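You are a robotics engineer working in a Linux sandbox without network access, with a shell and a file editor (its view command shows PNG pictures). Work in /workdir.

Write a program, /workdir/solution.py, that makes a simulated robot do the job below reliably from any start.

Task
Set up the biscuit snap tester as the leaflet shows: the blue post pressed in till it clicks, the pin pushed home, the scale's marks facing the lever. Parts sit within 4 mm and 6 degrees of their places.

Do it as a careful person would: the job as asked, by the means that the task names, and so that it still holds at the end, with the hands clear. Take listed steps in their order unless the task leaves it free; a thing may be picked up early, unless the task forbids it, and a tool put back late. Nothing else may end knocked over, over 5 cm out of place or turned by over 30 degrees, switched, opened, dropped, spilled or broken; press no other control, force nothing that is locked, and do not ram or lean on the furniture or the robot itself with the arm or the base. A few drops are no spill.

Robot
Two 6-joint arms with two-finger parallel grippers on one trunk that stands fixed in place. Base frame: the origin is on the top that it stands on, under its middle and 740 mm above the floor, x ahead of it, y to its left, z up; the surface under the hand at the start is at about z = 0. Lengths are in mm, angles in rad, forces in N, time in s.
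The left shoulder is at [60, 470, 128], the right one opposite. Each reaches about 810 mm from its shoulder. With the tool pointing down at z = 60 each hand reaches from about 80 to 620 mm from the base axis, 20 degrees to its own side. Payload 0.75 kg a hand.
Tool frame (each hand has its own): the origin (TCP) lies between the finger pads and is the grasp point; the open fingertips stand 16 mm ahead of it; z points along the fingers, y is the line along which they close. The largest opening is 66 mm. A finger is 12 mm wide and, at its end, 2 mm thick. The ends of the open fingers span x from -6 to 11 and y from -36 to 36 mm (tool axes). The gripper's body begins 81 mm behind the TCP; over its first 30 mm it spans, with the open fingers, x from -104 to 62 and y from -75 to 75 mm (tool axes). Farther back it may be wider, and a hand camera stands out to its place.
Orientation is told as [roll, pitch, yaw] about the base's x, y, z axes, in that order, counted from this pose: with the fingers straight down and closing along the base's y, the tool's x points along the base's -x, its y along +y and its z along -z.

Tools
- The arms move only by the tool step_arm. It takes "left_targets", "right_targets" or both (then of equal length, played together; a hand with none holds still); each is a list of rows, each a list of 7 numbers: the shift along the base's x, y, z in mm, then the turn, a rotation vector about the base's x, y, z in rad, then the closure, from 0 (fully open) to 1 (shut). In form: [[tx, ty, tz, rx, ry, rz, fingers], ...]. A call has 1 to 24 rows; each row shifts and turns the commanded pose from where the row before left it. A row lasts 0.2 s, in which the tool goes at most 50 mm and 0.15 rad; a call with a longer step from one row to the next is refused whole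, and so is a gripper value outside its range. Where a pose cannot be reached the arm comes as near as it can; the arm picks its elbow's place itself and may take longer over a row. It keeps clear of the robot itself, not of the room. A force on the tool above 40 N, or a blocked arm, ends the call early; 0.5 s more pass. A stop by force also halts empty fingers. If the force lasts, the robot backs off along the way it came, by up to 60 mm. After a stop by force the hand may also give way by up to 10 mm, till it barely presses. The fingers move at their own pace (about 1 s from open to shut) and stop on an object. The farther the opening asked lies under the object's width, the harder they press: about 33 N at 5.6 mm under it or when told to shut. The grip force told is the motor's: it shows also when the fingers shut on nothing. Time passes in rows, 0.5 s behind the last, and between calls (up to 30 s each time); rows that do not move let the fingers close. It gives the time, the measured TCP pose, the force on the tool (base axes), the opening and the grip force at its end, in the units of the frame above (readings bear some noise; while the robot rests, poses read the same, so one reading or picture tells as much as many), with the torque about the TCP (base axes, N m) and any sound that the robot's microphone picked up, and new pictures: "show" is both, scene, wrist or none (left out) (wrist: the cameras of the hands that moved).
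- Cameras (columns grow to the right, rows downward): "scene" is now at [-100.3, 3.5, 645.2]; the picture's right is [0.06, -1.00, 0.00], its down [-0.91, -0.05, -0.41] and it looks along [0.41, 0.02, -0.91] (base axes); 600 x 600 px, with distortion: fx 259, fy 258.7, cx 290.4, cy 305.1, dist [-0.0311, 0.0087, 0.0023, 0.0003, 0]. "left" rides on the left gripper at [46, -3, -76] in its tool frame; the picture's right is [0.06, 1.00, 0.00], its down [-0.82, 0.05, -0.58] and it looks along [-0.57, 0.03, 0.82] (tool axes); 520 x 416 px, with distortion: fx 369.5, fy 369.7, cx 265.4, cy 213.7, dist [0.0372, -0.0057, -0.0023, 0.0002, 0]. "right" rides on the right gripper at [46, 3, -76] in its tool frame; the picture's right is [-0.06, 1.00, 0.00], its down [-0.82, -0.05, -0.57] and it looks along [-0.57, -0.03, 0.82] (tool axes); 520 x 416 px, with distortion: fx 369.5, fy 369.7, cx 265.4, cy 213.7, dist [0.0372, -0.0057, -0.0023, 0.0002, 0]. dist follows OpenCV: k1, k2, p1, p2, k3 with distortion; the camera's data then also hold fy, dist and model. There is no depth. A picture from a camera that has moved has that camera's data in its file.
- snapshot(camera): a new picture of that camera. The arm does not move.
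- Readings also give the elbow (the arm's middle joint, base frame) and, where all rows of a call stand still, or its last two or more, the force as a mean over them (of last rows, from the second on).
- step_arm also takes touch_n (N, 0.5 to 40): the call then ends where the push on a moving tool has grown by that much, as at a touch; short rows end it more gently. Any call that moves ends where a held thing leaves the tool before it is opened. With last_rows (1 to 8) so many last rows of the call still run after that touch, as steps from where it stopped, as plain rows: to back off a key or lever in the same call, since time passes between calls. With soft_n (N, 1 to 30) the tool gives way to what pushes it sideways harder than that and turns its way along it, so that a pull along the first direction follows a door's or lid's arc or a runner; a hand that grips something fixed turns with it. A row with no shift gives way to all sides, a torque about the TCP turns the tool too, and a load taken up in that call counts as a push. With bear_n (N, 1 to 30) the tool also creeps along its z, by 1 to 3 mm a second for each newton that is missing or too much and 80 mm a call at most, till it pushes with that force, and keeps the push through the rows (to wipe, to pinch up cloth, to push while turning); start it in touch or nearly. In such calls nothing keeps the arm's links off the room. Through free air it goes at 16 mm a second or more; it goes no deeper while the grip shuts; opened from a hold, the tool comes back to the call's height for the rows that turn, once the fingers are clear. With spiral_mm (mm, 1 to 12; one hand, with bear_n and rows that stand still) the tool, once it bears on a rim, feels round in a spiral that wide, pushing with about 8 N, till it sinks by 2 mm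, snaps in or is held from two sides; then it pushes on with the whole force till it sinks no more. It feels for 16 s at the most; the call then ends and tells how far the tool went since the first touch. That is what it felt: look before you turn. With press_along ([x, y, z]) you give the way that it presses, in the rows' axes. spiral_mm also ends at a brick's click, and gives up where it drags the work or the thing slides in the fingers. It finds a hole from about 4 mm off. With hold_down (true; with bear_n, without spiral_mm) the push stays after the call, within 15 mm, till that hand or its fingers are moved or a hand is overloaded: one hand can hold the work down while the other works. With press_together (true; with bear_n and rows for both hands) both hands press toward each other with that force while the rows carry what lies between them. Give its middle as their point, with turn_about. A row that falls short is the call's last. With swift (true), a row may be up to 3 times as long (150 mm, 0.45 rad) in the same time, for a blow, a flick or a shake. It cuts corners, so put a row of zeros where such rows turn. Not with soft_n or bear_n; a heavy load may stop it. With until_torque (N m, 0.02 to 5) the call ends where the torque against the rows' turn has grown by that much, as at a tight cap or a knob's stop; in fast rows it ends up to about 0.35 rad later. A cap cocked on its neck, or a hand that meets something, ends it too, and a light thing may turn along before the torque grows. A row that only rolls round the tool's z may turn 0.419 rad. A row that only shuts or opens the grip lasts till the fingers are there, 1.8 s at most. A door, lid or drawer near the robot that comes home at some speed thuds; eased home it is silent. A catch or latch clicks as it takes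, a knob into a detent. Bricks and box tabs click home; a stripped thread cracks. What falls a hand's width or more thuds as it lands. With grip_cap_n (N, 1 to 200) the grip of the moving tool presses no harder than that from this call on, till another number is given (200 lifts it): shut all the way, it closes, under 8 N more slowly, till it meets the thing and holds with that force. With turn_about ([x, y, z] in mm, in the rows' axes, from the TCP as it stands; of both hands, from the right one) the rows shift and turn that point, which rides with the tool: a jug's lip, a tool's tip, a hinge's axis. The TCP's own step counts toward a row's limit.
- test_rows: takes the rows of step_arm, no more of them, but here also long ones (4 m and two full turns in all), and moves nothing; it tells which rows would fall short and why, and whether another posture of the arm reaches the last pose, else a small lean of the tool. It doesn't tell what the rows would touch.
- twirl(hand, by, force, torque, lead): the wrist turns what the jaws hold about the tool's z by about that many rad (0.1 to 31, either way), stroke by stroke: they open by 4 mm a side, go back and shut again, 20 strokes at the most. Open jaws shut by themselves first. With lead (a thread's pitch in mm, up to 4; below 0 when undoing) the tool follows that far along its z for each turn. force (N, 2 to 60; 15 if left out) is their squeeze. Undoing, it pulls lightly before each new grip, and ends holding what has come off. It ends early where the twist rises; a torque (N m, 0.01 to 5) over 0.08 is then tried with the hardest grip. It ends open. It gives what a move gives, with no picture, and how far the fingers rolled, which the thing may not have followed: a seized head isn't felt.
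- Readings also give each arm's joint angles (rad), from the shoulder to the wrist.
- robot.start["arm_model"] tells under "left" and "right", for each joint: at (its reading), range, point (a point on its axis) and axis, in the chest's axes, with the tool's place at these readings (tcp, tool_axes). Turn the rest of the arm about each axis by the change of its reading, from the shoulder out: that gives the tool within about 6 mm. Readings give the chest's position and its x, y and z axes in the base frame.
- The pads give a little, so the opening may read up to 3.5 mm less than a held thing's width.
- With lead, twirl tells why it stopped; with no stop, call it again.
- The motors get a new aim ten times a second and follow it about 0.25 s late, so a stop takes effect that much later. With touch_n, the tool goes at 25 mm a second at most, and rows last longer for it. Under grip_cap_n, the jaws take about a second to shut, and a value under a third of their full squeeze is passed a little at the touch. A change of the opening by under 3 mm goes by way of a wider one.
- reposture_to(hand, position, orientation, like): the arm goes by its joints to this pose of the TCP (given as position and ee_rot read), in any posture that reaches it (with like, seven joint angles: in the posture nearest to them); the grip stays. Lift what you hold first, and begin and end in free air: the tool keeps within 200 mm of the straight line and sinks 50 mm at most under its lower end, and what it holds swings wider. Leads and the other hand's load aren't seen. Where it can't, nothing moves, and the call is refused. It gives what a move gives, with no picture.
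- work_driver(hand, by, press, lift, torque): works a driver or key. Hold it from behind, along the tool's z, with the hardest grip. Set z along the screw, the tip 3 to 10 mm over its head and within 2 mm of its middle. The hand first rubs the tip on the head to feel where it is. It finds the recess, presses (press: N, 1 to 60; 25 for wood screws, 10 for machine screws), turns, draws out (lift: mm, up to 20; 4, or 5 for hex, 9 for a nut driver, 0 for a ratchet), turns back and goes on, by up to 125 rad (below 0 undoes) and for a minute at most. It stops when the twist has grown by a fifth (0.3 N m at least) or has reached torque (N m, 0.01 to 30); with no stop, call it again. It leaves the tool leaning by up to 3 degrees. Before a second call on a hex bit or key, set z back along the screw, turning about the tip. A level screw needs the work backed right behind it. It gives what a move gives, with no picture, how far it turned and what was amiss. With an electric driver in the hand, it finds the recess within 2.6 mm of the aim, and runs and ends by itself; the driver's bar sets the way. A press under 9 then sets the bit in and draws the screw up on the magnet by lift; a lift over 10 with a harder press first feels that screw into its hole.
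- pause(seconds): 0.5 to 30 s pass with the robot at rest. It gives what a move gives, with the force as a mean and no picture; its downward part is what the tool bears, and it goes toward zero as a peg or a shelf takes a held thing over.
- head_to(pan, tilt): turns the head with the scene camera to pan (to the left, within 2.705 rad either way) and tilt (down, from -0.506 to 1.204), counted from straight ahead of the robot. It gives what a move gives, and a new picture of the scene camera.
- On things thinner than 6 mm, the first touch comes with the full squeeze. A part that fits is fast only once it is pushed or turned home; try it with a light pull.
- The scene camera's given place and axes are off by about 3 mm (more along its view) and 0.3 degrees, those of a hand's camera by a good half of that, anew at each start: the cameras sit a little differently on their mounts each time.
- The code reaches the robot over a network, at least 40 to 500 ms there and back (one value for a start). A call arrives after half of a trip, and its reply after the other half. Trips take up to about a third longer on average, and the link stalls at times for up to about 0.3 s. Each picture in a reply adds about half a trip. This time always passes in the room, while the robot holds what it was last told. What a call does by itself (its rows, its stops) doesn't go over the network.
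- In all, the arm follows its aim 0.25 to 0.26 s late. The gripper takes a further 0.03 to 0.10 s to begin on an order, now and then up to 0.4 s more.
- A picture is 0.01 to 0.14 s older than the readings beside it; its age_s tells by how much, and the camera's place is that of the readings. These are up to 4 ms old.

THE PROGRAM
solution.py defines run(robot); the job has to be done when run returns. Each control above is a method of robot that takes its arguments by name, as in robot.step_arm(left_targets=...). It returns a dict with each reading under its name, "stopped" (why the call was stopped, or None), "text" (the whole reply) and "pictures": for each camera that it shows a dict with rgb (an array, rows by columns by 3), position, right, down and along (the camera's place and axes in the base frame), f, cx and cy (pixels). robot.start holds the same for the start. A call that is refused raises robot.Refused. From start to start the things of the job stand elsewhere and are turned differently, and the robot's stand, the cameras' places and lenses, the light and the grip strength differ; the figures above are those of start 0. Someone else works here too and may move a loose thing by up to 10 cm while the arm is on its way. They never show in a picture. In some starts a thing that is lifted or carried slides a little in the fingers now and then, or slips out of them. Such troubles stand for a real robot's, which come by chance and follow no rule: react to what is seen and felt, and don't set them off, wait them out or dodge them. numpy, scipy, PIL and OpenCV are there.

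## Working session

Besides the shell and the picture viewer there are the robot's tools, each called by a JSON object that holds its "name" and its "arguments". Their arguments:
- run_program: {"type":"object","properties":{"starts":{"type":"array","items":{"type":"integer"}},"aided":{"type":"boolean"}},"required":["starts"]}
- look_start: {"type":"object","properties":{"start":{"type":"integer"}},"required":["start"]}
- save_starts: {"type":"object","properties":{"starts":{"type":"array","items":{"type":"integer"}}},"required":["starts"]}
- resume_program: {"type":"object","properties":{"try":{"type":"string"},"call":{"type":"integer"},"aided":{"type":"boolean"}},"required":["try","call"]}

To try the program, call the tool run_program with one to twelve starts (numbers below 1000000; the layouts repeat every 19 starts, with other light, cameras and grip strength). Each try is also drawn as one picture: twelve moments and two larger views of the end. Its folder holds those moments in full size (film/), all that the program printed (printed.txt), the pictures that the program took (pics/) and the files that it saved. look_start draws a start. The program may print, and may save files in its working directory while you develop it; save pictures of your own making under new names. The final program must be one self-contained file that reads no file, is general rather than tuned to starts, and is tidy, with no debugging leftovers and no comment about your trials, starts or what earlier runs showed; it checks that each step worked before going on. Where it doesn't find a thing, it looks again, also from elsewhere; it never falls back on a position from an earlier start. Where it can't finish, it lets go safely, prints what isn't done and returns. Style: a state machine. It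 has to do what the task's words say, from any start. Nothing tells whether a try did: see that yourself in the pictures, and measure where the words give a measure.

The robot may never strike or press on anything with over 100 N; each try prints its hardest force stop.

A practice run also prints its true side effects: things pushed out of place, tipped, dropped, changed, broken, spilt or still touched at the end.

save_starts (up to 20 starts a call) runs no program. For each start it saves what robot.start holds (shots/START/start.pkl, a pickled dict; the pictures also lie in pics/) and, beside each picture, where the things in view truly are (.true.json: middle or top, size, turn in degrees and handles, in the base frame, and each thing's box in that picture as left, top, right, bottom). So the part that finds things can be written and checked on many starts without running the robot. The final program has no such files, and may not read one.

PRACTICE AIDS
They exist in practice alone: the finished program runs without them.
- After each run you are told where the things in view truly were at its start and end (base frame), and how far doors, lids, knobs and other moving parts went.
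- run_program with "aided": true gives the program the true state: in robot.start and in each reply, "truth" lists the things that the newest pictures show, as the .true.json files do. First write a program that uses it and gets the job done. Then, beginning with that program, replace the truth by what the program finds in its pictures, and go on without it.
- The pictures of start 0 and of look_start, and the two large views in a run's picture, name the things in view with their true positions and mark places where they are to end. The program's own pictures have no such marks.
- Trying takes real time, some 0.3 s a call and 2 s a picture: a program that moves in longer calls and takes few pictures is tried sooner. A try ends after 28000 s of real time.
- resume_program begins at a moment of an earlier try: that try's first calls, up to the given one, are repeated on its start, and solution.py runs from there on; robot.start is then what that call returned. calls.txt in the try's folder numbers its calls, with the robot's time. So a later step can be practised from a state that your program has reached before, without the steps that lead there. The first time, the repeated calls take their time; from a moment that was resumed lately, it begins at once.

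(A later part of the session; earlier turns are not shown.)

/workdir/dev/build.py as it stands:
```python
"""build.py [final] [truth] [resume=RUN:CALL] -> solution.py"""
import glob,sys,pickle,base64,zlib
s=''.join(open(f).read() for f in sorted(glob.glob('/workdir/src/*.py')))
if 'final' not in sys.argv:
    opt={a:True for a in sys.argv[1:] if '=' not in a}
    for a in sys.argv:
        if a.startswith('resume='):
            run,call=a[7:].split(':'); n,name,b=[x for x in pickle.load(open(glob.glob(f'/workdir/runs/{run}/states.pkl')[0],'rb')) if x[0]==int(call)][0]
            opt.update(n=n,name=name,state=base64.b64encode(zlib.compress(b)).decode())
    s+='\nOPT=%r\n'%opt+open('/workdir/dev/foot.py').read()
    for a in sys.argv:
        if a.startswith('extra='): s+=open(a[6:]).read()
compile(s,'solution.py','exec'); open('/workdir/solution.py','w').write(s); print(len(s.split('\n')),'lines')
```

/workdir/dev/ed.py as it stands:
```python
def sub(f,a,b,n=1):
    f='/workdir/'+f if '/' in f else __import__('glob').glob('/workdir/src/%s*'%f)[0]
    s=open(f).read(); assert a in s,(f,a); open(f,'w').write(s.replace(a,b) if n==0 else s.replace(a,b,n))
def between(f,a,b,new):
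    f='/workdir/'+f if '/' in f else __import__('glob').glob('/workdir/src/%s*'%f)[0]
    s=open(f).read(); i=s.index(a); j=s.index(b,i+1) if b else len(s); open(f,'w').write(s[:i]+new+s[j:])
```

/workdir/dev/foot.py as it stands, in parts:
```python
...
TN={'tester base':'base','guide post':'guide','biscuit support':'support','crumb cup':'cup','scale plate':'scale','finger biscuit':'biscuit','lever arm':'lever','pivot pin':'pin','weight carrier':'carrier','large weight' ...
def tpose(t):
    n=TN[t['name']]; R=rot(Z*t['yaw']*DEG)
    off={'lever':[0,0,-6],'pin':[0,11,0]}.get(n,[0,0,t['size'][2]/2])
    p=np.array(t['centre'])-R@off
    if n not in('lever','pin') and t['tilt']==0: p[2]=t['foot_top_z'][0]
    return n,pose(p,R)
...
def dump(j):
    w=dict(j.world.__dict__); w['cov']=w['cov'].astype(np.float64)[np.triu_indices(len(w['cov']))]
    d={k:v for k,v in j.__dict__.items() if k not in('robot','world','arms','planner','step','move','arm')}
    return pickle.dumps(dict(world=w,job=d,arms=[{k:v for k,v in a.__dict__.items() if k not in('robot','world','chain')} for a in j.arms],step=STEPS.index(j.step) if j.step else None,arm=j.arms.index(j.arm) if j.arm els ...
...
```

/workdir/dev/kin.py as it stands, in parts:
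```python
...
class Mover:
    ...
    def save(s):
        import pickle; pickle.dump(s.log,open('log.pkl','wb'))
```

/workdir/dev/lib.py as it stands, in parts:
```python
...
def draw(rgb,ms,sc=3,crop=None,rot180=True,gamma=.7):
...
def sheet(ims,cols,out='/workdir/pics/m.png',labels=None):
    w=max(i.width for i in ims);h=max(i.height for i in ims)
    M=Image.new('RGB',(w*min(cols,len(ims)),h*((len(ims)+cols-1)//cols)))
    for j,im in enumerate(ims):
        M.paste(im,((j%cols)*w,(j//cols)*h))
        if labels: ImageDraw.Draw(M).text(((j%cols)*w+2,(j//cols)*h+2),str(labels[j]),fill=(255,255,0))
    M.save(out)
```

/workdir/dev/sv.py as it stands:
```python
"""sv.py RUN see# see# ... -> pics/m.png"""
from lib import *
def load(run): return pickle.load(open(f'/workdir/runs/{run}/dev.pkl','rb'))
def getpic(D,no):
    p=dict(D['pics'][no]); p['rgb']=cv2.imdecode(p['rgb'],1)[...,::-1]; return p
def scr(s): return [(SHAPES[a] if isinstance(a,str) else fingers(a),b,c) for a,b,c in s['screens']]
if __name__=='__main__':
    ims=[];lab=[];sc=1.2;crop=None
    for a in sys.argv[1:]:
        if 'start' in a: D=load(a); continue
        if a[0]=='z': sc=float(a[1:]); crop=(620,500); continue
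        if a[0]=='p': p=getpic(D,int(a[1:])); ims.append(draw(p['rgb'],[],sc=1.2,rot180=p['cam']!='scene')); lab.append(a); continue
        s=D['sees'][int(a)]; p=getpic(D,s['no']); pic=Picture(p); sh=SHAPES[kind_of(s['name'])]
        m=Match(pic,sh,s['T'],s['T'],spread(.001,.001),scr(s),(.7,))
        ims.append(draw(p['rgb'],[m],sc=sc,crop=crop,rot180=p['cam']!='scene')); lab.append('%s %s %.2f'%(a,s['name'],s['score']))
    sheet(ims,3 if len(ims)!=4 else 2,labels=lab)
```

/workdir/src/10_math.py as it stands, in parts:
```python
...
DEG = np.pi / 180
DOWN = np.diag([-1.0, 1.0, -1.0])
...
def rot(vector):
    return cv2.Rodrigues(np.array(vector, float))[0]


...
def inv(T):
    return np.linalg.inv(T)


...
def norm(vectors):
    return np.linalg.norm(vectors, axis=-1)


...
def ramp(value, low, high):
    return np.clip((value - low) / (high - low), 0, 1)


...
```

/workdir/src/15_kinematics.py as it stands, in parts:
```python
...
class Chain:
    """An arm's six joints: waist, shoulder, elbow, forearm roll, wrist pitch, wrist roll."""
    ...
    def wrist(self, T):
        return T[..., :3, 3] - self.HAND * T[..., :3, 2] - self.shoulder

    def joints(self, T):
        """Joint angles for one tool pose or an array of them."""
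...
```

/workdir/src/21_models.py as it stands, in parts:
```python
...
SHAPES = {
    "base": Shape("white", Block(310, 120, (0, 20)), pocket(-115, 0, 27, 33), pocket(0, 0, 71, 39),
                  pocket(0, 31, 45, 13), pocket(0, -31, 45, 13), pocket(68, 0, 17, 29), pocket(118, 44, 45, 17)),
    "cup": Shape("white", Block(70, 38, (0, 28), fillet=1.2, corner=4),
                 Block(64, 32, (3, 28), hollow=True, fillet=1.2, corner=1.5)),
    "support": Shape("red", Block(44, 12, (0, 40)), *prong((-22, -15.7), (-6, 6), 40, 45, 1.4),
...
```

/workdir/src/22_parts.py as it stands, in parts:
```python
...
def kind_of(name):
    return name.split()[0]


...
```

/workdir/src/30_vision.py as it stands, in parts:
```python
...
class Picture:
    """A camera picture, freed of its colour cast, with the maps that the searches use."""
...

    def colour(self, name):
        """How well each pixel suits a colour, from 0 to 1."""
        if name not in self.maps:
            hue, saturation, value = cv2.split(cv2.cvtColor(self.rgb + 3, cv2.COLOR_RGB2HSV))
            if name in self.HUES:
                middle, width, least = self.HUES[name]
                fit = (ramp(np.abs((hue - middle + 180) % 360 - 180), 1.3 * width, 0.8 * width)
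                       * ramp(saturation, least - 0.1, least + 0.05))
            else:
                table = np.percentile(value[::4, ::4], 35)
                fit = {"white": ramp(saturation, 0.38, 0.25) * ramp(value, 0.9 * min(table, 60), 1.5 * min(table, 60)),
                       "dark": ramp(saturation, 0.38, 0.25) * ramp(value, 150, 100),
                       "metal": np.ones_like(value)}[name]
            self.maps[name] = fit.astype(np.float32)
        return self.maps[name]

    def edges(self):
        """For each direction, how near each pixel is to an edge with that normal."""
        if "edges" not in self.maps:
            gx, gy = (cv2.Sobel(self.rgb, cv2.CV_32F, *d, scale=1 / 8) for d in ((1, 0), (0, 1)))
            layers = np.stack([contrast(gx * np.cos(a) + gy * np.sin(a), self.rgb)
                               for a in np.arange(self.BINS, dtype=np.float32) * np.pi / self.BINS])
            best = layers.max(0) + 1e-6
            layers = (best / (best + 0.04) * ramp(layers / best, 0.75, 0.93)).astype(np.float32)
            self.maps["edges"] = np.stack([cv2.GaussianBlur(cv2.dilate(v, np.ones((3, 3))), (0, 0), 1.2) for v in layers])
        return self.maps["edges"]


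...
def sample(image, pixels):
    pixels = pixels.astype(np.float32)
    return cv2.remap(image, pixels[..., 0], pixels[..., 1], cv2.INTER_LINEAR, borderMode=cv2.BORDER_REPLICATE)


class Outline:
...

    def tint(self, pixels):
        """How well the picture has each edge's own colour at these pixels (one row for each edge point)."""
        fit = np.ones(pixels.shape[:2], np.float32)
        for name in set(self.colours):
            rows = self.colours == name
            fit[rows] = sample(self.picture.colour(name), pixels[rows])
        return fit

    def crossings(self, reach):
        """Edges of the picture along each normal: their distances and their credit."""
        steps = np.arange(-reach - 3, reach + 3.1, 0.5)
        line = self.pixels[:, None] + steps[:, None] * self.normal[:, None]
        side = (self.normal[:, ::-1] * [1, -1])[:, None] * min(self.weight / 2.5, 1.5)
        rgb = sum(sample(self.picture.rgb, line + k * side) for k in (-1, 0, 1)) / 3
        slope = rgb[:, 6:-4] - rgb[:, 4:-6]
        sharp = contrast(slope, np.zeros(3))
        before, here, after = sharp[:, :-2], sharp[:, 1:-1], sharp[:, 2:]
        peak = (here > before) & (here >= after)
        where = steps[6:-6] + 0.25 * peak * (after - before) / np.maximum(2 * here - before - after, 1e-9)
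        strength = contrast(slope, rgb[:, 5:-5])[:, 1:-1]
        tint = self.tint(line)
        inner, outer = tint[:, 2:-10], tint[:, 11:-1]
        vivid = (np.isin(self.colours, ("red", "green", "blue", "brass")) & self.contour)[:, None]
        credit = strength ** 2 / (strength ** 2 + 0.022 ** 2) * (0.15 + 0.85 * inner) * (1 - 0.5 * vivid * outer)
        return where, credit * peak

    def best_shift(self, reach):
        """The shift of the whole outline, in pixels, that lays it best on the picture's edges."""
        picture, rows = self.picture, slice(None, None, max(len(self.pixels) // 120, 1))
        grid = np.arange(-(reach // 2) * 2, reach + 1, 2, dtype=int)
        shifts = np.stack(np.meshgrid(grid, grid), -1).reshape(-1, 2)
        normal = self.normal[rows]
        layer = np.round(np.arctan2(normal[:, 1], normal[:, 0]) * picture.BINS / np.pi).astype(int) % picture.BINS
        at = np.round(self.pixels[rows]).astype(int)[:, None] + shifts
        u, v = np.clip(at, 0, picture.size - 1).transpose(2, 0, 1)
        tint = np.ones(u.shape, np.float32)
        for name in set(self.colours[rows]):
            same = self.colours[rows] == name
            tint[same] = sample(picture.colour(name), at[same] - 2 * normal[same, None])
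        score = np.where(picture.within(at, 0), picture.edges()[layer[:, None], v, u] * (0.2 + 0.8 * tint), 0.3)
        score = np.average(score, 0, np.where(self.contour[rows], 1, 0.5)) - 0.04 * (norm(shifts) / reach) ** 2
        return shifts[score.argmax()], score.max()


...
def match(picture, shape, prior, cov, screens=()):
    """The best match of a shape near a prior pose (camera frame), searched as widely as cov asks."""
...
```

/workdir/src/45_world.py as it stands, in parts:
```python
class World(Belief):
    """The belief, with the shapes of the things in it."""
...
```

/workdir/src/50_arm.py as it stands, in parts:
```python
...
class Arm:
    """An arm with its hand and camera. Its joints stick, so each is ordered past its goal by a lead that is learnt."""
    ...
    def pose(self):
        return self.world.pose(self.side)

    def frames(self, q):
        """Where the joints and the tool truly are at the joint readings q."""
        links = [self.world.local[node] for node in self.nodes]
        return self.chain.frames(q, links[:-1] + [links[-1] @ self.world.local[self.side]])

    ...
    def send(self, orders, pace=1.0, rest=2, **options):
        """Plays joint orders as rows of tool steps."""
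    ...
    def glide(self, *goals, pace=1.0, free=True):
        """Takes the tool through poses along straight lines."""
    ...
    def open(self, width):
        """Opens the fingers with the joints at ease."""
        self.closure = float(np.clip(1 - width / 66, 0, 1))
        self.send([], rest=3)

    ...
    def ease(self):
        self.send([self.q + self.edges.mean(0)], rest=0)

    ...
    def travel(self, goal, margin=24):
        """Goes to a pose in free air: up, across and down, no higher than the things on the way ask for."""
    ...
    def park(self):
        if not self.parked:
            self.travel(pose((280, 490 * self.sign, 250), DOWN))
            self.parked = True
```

```bash
cd /workdir && python3 dev/sv.py 009_start2 11 14 18 009_start5 30 34 38;  dev/lg 009_start2 40 46 all| cut -c1-200
```

```text
40 see#13 p11 base sc .94 sur 0 len 1106 [0 0 0 0 0 0]
40 see#14 p11 cup sc .55 sur 24 len 989 [-1 1.1 -.3 0 -.7 .3]
40 see#15 p11 cup wide sc .69 sur 6 len 1206 [3.6 -.6 3 -1.1 -9.4 -.3]
40 RELEASE cup left
42 open 52.0 52.2
44 CHECK cup left
45 see#16 p12 base sc .94 sur 0 len 1603 [-.1 .4 .1 0 0 0]
45 see#17 p12 cup sc .61 sur 8 len 980 [-1 -.9 .2 -1.6 1.3 -1.4]
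45 see#18 p12 cup wide sc .89 sur 20 len 1108 [6.3 .4 7.3 -.2 -10.2 0]
45 seat [6.3 .4 7.2 -.2 -10.2 0]
45 CHOOSE cup left
45 plan support 1 left w 12 lean 12 cost 2.0 [356.1 71.6 46.8] spot None
45 APPROACH support 1 left
```

View /workdir/pics/m.png

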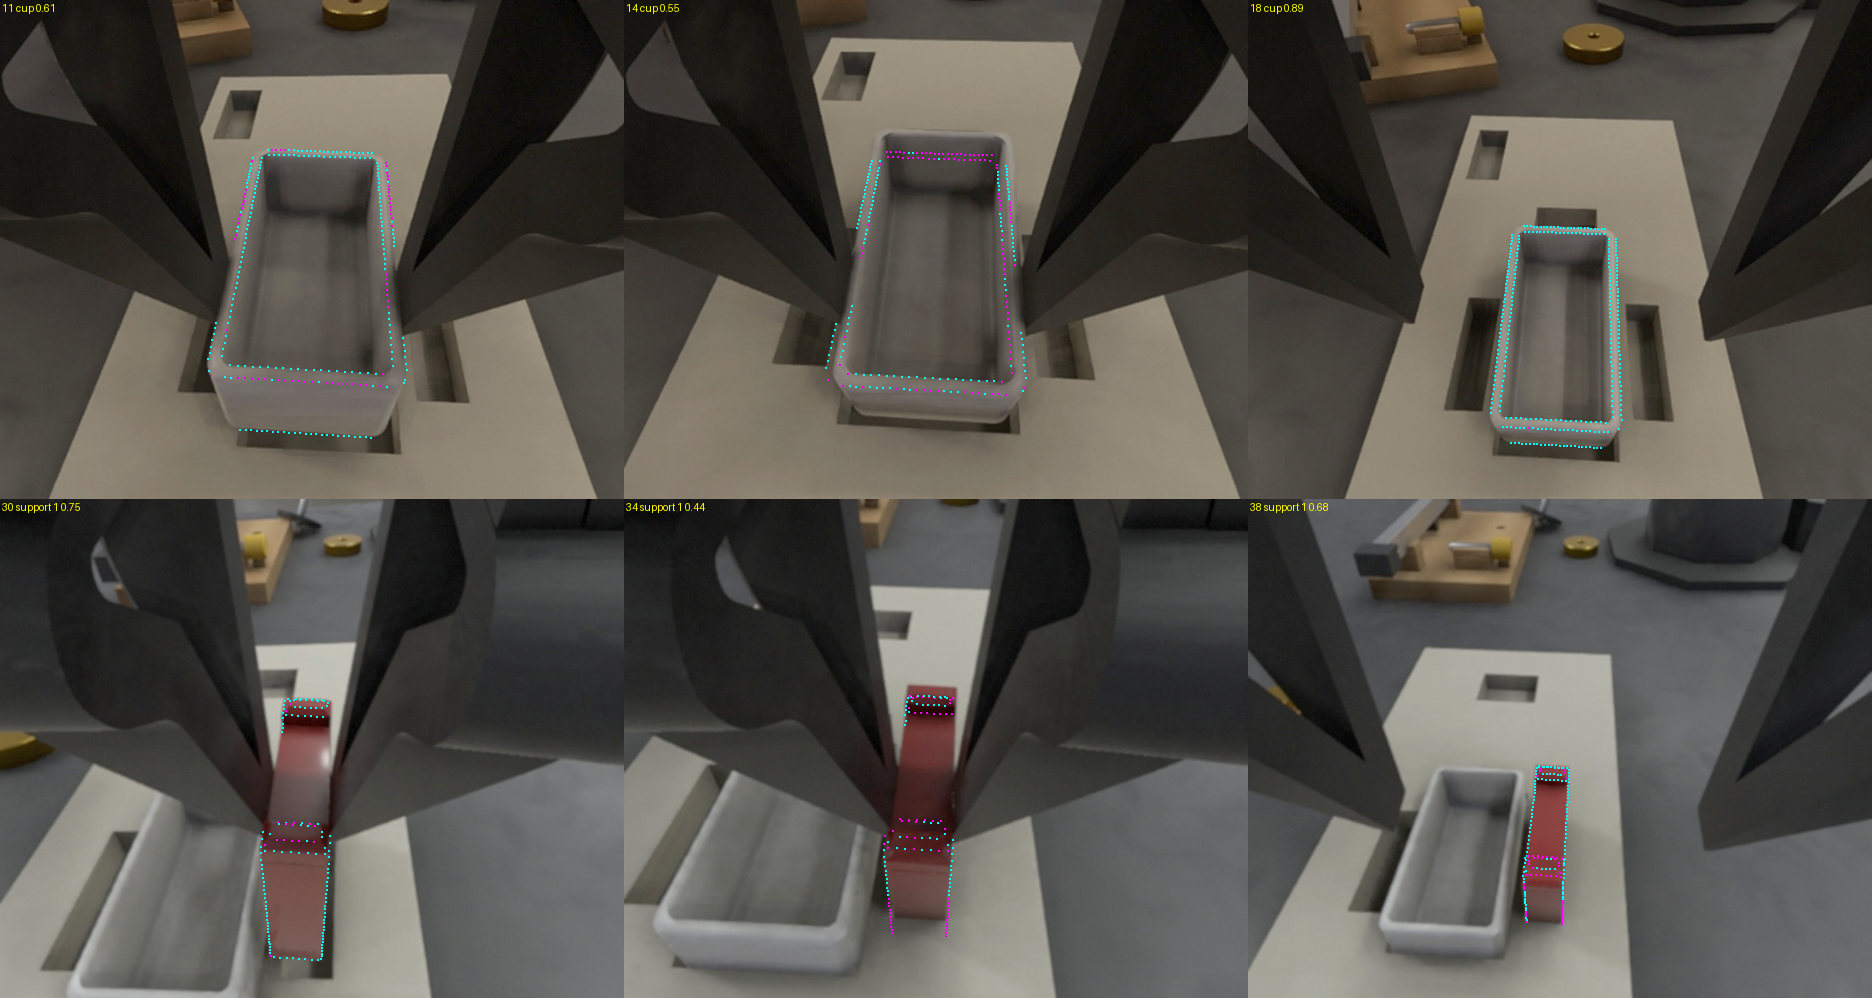

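```bash
cd /workdir && cat > dev/a.py <<'E'
from sv import *
np.set_printoptions(precision=0,formatter={'float':lambda x:'%4.0f'%x})
D=load('009_start2')
for m in D['moves']:
    if 21<=m['n']<=32 or 56<=m['n']<=66:
        w=(m['path'][-1]-(m['path'][-2] if len(m['path'])>1 else m['q0']))*1e3
        print(m['n'],'want',w.clip(-99,99),'miss',(m['q']-m['path'][-1])*1e3,'lead',(m['o']-m['q'])*1e3,'lo',m['edges'][0][[1,2,4]]*1e3,'hi',m['edges'][1][[1,2,4]]*1e3)
E
python3 dev/a.py
```

```text
21 want [   0  -61  -37   -3   98    5] miss [   1   -5    6    2    1   -0] lead [  10   -8   -3   -7  -14   16] lo [ -14    3  -20] hi [  13   16  -13]
23 want [  -0   21   99   -1  -99    8] miss [   9   20    4   -9   -5   22] lead [  -2    0   11    1  -12   -3] lo [  -8   -3  -20] hi [  13   16  -14]
25 want [ -16  -71   99   27  -99  -18] miss [   2   14  -15    4   13   -3] lead [  -4  -37   20    2  -19   -3] lo [ -32   -3  -12] hi [   0   11   -4]
27 want [  -3   -7   20    0  -29   -3] miss [  -2   -1    1   -0   -3   -7] lead [  -1  -36   19    0  -16    3] lo [ -37    7  -19] hi [  -5   20  -11]
28 want [   0    0    0    6    1    2] miss [  -0   -0    4   -4   -6    3] lead [   1  -20    8    6   -5    3] lo [ -36    7  -16] hi [  -5   19  -11]
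29 want [   0    0   -4    5    5   -4] miss [  -0   -1    2    7   10   -4] lead [   1  -19    4   -0  -14    4] lo [ -36    7  -16] hi [  -5   19   -5]
30 want [   0    0    0   -6  -12    4] miss [   0    0   -2   -2    3   -3] lead [   1  -21   13   -3  -25   11] lo [ -36    4  -22] hi [  -5   19  -14]
31 want [   0   13    0    0    0    0] miss [  -0  -12    0   -3  -11   -0] lead [   1    7   11    1   -9    8] lo [ -36    4  -25] hi [  -5   19  -14]
32 want [   0   12    0    0    0    0] miss [   0  -11    2   -5  -11    2] lead [   1    6    9    3   -8    6] lo [ -36    4  -25] hi [  -5   19  -14]
56 want [   0    0    4   -5    0    5] miss [   1   -0   -3   -4   -0    0] lead [   0   -5    5    4   -9    4] lo [ -30  -10  -13] hi [  20    2   -5]
57 want [   0    0    3    1    0    2] miss [   3   -0    0   -1   -0    0] lead [  -2   -4    5   12   -9    3] lo [ -30  -10  -13] hi [  20    5   -5]
59 want [   0  -29  -31    7   59  -13] miss [   7   -4   -6    7    1    1] lead [  -1  -26   -5    5   -6   -1] lo [ -30  -10  -13] hi [  20    5   -5]
60 want [ -99   99  -99   69   99  -99] miss [  -3   13   -1    5    3   -1] lead [  -1   10   -4    0   -5   -1] lo [ -26   -5  -13] hi [  20    5   -6]
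62 want [ -26  -77   99   58  -99  -27] miss [   3   12   -9   -7    1    6] lead [  -4  -29   15    6  -11   -6] lo [ -22   -4  -13] hi [  10    9   -5]
63 want [  -4   -5    0   14    0  -19] miss [  -2   -4    1    7   -1   -3] lead [  -2  -25    6   -1   -6   -3] lo [ -29    1  -11] hi [   3   15   -3]
65 want [   0    0   22   -2  -30   -1] miss [  -1   -3    9   -2   -6   -4] lead [   0   -8    5   -4   -4    1] lo [ -25    1  -11] hi [   3   15   -3]
66 want [   4    0    0   -6   -4   11] miss [  -4   -1    0    6    3  -11] lead [   5  -10   -2   -9   -7   15] lo [ -25   -9   -4] hi [   3    5    3]
```

```bash
cd /workdir && cat > dev/a.py <<'E'
from lib import *
ch=Chain((60,470,128))
im=Image.new('RGB',(1500,1080),'white'); d=ImageDraw.Draw(im)
for c,f in enumerate(('tri17','tri18')):
    D=pickle.load(open(f'/workdir/data/{f}.pkl','rb'))
    A=[];B=[];Q=[]
    for qc,r in D:
        T=pose(r['left_position'],Rotation.from_euler('xyz',r['left_ee_rot']).as_matrix()@DOWN); q=ch.joints(T)
        fr=ch.frames(q,ch.links); J=np.array([np.r_[np.cross(F[:3,:3]@a,T[:3,3]-F[:3,3])/1000,F[:3,:3]@a] for F,a in zip(fr,Chain.AXES)]).T
        w=np.r_[r.get('left_mean force',r['left_wrist_force']),r['left_wrist_torque']]
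        A.append(np.array(qc)*[-1,1,1,-1,1,-1]);B.append(-J.T@w);Q.append(np.delete(r['left_joint angles'],2)*[-1,1,1,-1,1,-1])
    A=np.array(A);B=np.array(B);Q=np.array(Q)
    for j in range(6):
        y0=90+180*j; x=c*750+np.arange(len(A))*740/len(A); d.line([x[0],y0,x[-1],y0],fill='grey')
        s=80/np.abs(A[:,j]-A[:,j].mean()).max()
        for v,col in(((A[:,j]-A[:,j].mean())*s,'black'),((Q[:,j]-Q[:,j].mean())*s,'blue'),((B[:,j]-B[:,j].mean())/np.ptp(B[:,j])*120,'red')):
            d.line(list(zip(x,y0-v)),fill=col)
        d.text((x[0],y0-88),'j%d amp %.0f mrad tau ptp %.2f'%(j,80/s*1e3,np.ptp(B[:,j])),fill='black')
im.save('/workdir/pics/m.png')
E
python3 dev/a.py
```

```text
(no output)
```

View /workdir/pics/m.png

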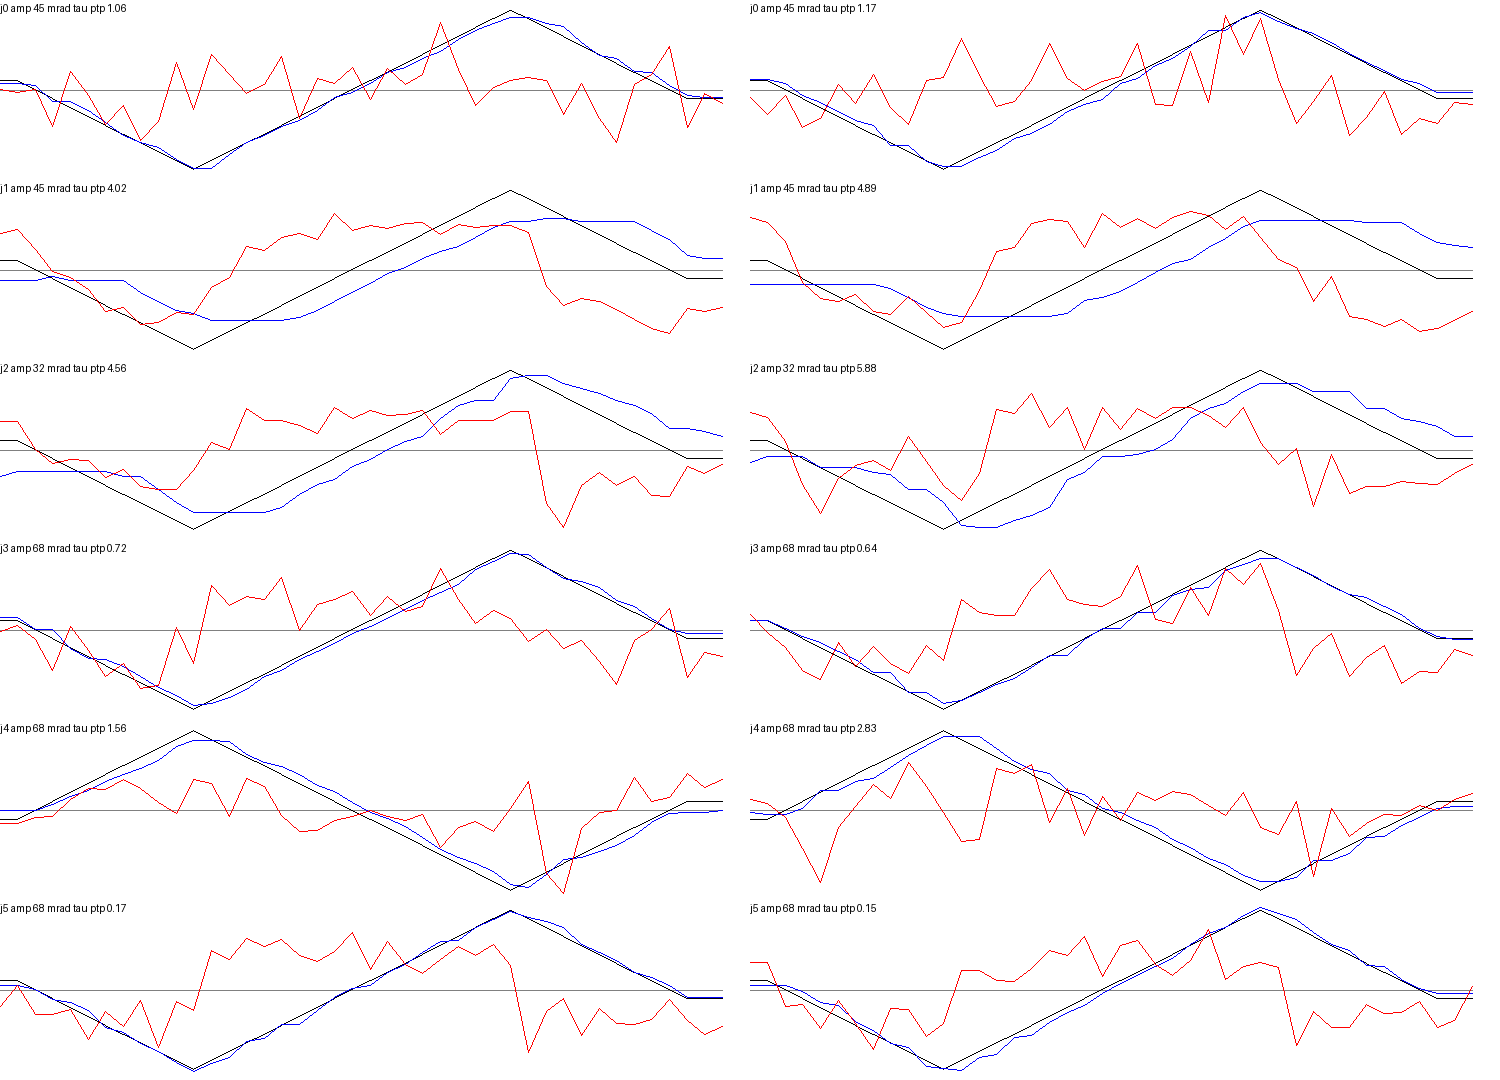

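```bash
cd /workdir && cat > dev/xik.py <<'E'
def run(robot):
    w=World(); a=Arm(robot,w,'left'); b=Arm(robot,w,'right'); b.park(); out=[]
    for goal in (pose((225,-40,170),rot(-90*DEG*Z)@DOWN),pose((300,250,170),rot(-40*DEG*Z)@DOWN)):
        a.travel(goal); a.glide(pose((0,0,-15))@goal); a.ease()
        for j,st in((4,.002),(0,.001),(5,.003)):
            for wig in(0,.010):
                rec=[]
                for k in range(14):
                    o=a.order+np.eye(6)[j]*st*(4 if k==0 else 1)
                    a.send([a.order-wig*np.eye(6)[1],o] if wig else [o]); rec.append(a.q.copy())
                out.append((norm(a.chain.wrist(a.pose)),j,wig,np.array(rec)))
    pickle.dump(out,open('ik.pkl','wb'))
E
python3 dev/build.py extra=dev/xik.py
```

```text
1628 lines
```

{"name": "run_program", "arguments": {"starts": [2], "aided": true}}

```text
start 2: the program ran to its end; ended at 278 s after 175 calls; force stops 0; side effects: none; picture: runs/010_start2/film.png
truly, at the start (base frame, mm): tester base middle [225.0, -64.0, 10.0], turned -97.0 degrees; guide post middle [297.0, 243.0, 43.0], turned -63.0 degrees; biscuit support middle [356.0, 68.0, 23.0], turned 83.0 degrees; biscuit support middle [425.0, 457.0, 23.0], turned 5.0 degrees; crumb cup middle [141.0, 298.0, 14.0], turned 89.0 degrees; scale plate middle [193.0, 159.0, 50.0], turned -179.0 degrees; finger biscuit middle [341.0, 374.0, 19.0], turned -77.0 degrees; lever arm middle [369.0, -376.0, 37.0], turned -77.0 degrees; pivot pin middle [289.0, -324.0, 34.0], turned -77.0 degrees; weight carrier middle [403.0, -13.0, 30.0], turned -30.0 degrees; large weight middle [176.0, -349.0, 6.0], turned 82.0 degrees; medium weight middle [514.0, -325.0, 6.0], turned 16.0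 degrees; small weight middle [575.0, -246.0, 5.0], turned 171.0 degrees; pivot post middle [275.0, 181.0, 44.0], turned -10.0 degrees; leaflet middle [574.0, 119.0, 133.0], turned -85.0 degrees; biscuit rest middle [341.0, 374.0, 7.0], turned -77.0 degrees
truly, at the end (base frame, mm): tester base middle [225.0, -64.0, 10.0], turned -97.0 degrees; guide post middle [297.0, 243.0, 43.0], turned -63.0 degrees; biscuit support middle [356.0, 68.0, 23.0], turned 83.0 degrees; biscuit support middle [425.0, 457.0, 23.0], turned 5.0 degrees; crumb cup middle [141.0, 298.0, 14.0], turned 89.0 degrees; scale plate middle [193.0, 159.0, 50.0], turned -179.0 degrees; finger biscuit middle [341.0, 374.0, 19.0], turned -77.0 degrees; lever arm middle [369.0, -376.0, 37.0], turned -77.0 degrees; pivot pin middle [289.0, -324.0, 34.0], turned -77.0 degrees; weight carrier middle [403.0, -13.0, 30.0], turned -30.0 degrees; large weight middle [176.0, -349.0, 6.0], turned 82.0 degrees; medium weight middle [514.0, -325.0, 6.0], turned 16.0 degrees; small weight middle [575.0, -246.0, 5.0], turned 171.0 degrees; pivot post middle [275.0, 181.0, 44.0], turned -10.0 degrees; biscuit rest middle [341.0, 374.0, 7.0], turned -77.0 degrees; lever holder middle [334.0, -381.0, 20.0], turned -77.0 degrees
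```

```bash
cd /workdir && python3 - <<'E'
import pickle,glob,numpy as np
np.set_printoptions(precision=1,suppress=True,linewidth=200)
for r,j,w,Q in pickle.load(open(sorted(glob.glob('runs/*/ik.pkl'))[-1],'rb')): print('%.0f'%r,j,w,np.diff(Q[:,j])*1e3,'sd %.1f'%(np.diff(Q[2:,j]).std()*1e3),'others',(Q[-1]-Q[0])*1e3)
E
```

```text
583 4 0 [ 0.   0.2  0.3  1.4 15.  -0.  -0.1 -0.8 -0.3  3.3  0.  -0.5  4.4] sd 4.4 others [ 0.4 -2.9  3.4  0.  23.  -0.1]
584 4 0.01 [ 7.2 -0.8 12.4 -3.8  0.7  8.6  0.6  1.1  1.8  1.9  3.2  2.5  7.8] sd 4.3 others [-0.2 -1.7 -9.2  0.5 43.2 -0.6]
584 0 0 [1.2 1.2 1.6 0.2 0.2 1.  1.4 1.7 0.1 1.2 1.3 0.2 1.1] sd 0.6 others [12.4  0.3  4.2 -0.9 -5.2  0.2]
584 0 0.01 [ 3.8  0.4  0.9  1.8  0.5  3.  -0.   2.9  0.8  2.3  0.3  0.7  0.1] sd 1.1 others [17.6 -2.2  2.1 -1.5  1.9 -3.3]
583 5 0 [ 6.7  0.1  7.   0.1  5.7  0.   6.7  0.   5.   0.   3.7 -0.   5.9] sd 2.9 others [ 1.6 -0.6  3.8 -0.9 -3.9 40.9]
584 5 0.01 [-0.1  7.7 -0.3  2.3  4.6  5.3 -0.2  4.2 -0.3  4.9  2.   0.1  5.1] sd 2.3 others [ 1.5 -1.  -4.3 -2.5 -1.3 35.4]
397 4 0 [ 0.3  0.3 10.   0.   0.1  0.2  0.1  8.1 -0.4  0.8  3.4  0.1  0.2] sd 3.5 others [ 1.  -3.2  1.2  2.3 23.2  0.2]
397 4 0.01 [ 5.   2.8  5.4 -1.7  3.4  7.3 -1.   0.1  3.8 -0.6  2.5  0.1  4.2] sd 2.8 others [-0.1 -2.9 -0.5  1.9 31.3 -2.8]
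397 0 0 [ 0.8 -0.3 -0.   1.1  4.2  0.4 -0.1  0.1 -0.   0.1  0.1  0.1  0.1] sd 1.2 others [ 6.8 -0.8  0.3  1.5  0.7 -1.5]
397 0 0.01 [ 2.8  0.4  1.4  2.   0.5  3.   2.2  0.   1.  -0.3  1.1  2.6  2. ] sd 1.0 others [18.7 -2.3  0.9 -1.3 -2.1  5. ]
397 5 0 [ 0.   6.4  0.   2.   7.   1.9  0.2  1.7 -0.3  6.8 11.3 -0.   0.7] sd 3.6 others [ 1.4 -1.1  1.   0.5  1.  37.7]
397 5 0.01 [ 0.2  0.   0.2  6.8  0.1  1.8  0.   8.   3.3  0.7 -0.   8.7 -0.1] sd 3.3 others [-1.7 -0.1 -1.5 -0.  -0.9 29.7]
```

```bash
cd /workdir
python3 - <<'E'
import sys; sys.path.insert(0,'/workdir/dev')
from ed import *
between('30','    def colour(self, name):','    def edges(self):','''    def colour(self, name, pale=False):
        """How well each pixel suits a colour, from 0 to 1. Glossy faces that mirror something bright look pale."""
        if (name, pale) not in self.maps:
            hue, saturation, value = cv2.split(cv2.cvtColor(self.rgb + 3, cv2.COLOR_RGB2HSV))
            if name in self.HUES:
                middle, width, least, palest = self.HUES[name]
                slack = 3 / (saturation + 0.01) if pale else 0
                fit = (ramp(np.abs((hue - middle + 180) % 360 - 180) - slack, 1.3 * width, 0.8 * width)
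                       * ramp(saturation / (palest if pale else least), 0.65, 1.15))
            else:
                table = np.percentile(value[::4, ::4], 35)
                fit = {"white": ramp(saturation, 0.38, 0.25) * ramp(value, 0.9 * min(table, 60), 1.5 * min(table, 60)),
                       "dark": ramp(saturation, 0.38, 0.25) * ramp(value, 150, 100),
                       "metal": np.ones_like(value)}[name]
            self.maps[name, pale] = fit.astype(np.float32)
        return self.maps[name, pale]

''')
between('30','    HUES = ','    BINS','''    # hue, its tolerance, the usual least saturation, the least of a pale face
    HUES = {"red": (2, 13, 0.36, 0.2), "green": (135, 55, 0.28, 0.1), "blue": (218, 25, 0.34, 0.14),
            "brass": (44, 16, 0.5, 0.35), "wood": (33, 15, 0.26, 0.22)}
''')
sub('30','''    def tint(self, pixels):''','''    def tint(self, pixels, pale):''')
sub('30','sample(self.picture.colour(name), pixels[rows])','sample(self.picture.colour(name, pale), pixels[rows])')
sub('30','''        tint = self.tint(line)
        inner, outer = tint[:, 2:-10], tint[:, 11:-1]''','''        inner, outer = self.tint(line[:, 2:-10], True), self.tint(line[:, 11:-1], False)''')
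sub('30','sample(picture.colour(name), at[same]','sample(picture.colour(name, True), at[same]')
E
cat > dev/ev.py <<'E'
"""ev.py PREFIX [name]: re-run logged matches, print score stats; saves /tmp/ev.pkl"""
from sv import *
from multiprocessing import Pool
def one(run):
    D=load(run); out=[]; no=None
    for k,s in enumerate(D['sees']):
        if len(sys.argv)>2 and kind_of(s['name']) not in sys.argv[2:] or (len(sys.argv)==2 and s['name']=='base'): continue
        if s['no']!=no: no=s['no']; pic=Picture(getpic(D,no))
        m=match(pic,SHAPES[kind_of(s['name'])],s['prior'],s['cov'],scr(s))
        out.append(dict(run=run,k=k,no=no,name=kind_of(s['name']),par={'left':'held','right':'held',None:'table'}.get(s['parent'],'seated'),old=s['score'],sc=m.score,T=m.T,sur=m.surprise))
    return out
if __name__=='__main__':
    cv2.setNumThreads(1)
    R=sum(Pool(2).map(one,[os.path.basename(d) for d in glob.glob(f'/workdir/runs/{sys.argv[1]}*')]),[]); pickle.dump(R,open('/tmp/ev.pkl','wb'))
    B={}
    for r in R:
        key=r['run'],r['no'],r['name']
        if key not in B or r['sc']>B[key]['sc']: B[key]=r
    for key in sorted({(r['name'],r['par']) for r in R}):
        g=sorted([r for r in B.values() if (r['name'],r['par'])==key],key=lambda r:r['sc'])
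        print(*key,len(g),'old',np.percentile([r['old'] for r in g],[0,20,50]),'new',np.percentile([r['sc'] for r in g],[0,20,50]),' '.join('%s:%d'%(r['run'][9:],r['k']) for r in g[:3]))
E
export OMP_NUM_THREADS=1 OPENBLAS_NUM_THREADS=1; time python3 dev/ev.py 009
```

```text
cup held 38 old [0.57 0.65 0.71] new [0.58 0.66 0.72] 13:9 2:11 13:13
cup seated 12 old [0.8  0.85 0.89] new [0.81 0.86 0.89] 8:15 5:17 1:14
cup table 26 old [0.06 0.88 0.9 ] new [0.07 0.88 0.9 ] 4:2 2:3 5:5
guide held 17 old [0.33 0.35 0.45] new [0.7  0.75 0.78] 10:59 3:56 9:62
guide seated 3 old [0.69 0.74 0.8 ] new [0.87 0.87 0.88] 1:61 2:68 6:64
guide table 25 old [0.65 0.76 0.85] new [0.81 0.86 0.88] 9:59 6:52 10:55
pivot held 5 old [0.4  0.42 0.67] new [0.73 0.76 0.81] 2:76 6:72 1:74
pivot table 6 old [0.71 0.81 0.82] new [0.8  0.86 0.87] 6:69 2:72 2:70
support held 71 old [0.51 0.72 0.8 ] new [0.78 0.83 0.87] 10:40 9:32 6:22
support seated 23 old [0.64 0.81 0.87] new [0.81 0.87 0.9 ] 10:52 5:39 10:34
support table 53 old [0.77 0.88 0.91] new [0.85 0.89 0.91] 9:22 2:38 4:21
real	4m1.904s
user	7m10.389s
sys	0m15.692s
```

```bash
cd /workdir && cat > dev/a.py <<'E'
from sv import *
import json
rel={}
for S in range(19):
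    th={}
    for f in glob.glob(f'/workdir/shots/{S}/pics/*.true.json'):
        for t in json.load(open(f))['things']:
            if t['name'] in TN: th[TN[t['name']]]=tpose(t)[1]
    for a,b in(('holder','lever'),('holder','pin'),('rest','biscuit')):
        if a in th and b in th: rel.setdefault(b,[]).append((inv(th[a])@th[b])[:3,3])
for k,v in rel.items(): print(k,np.mean(v,0),np.std(v,0))
V=pickle.load(open('/workdir/data/views17.pkl','rb')); ims=[]
for name,az,el,hand,truth,r in V:
    if 'scale' in name or 'biscuit' in name and 'support' not in name: ims.append(draw(r['pictures'][hand]['rgb'],[],sc=.8))
D=load('008_start11')
sheet(ims[:8],4)
E
python3 dev/a.py
```

```text
biscuit [ 0. -0. 13.] [0. 0. 0.]
lever [ 3.42 34.96 43.  ] [0.51 0.52 0.  ]
pin [-65.21 -41.8   34.  ] [0.43 0.4  0.  ]
```

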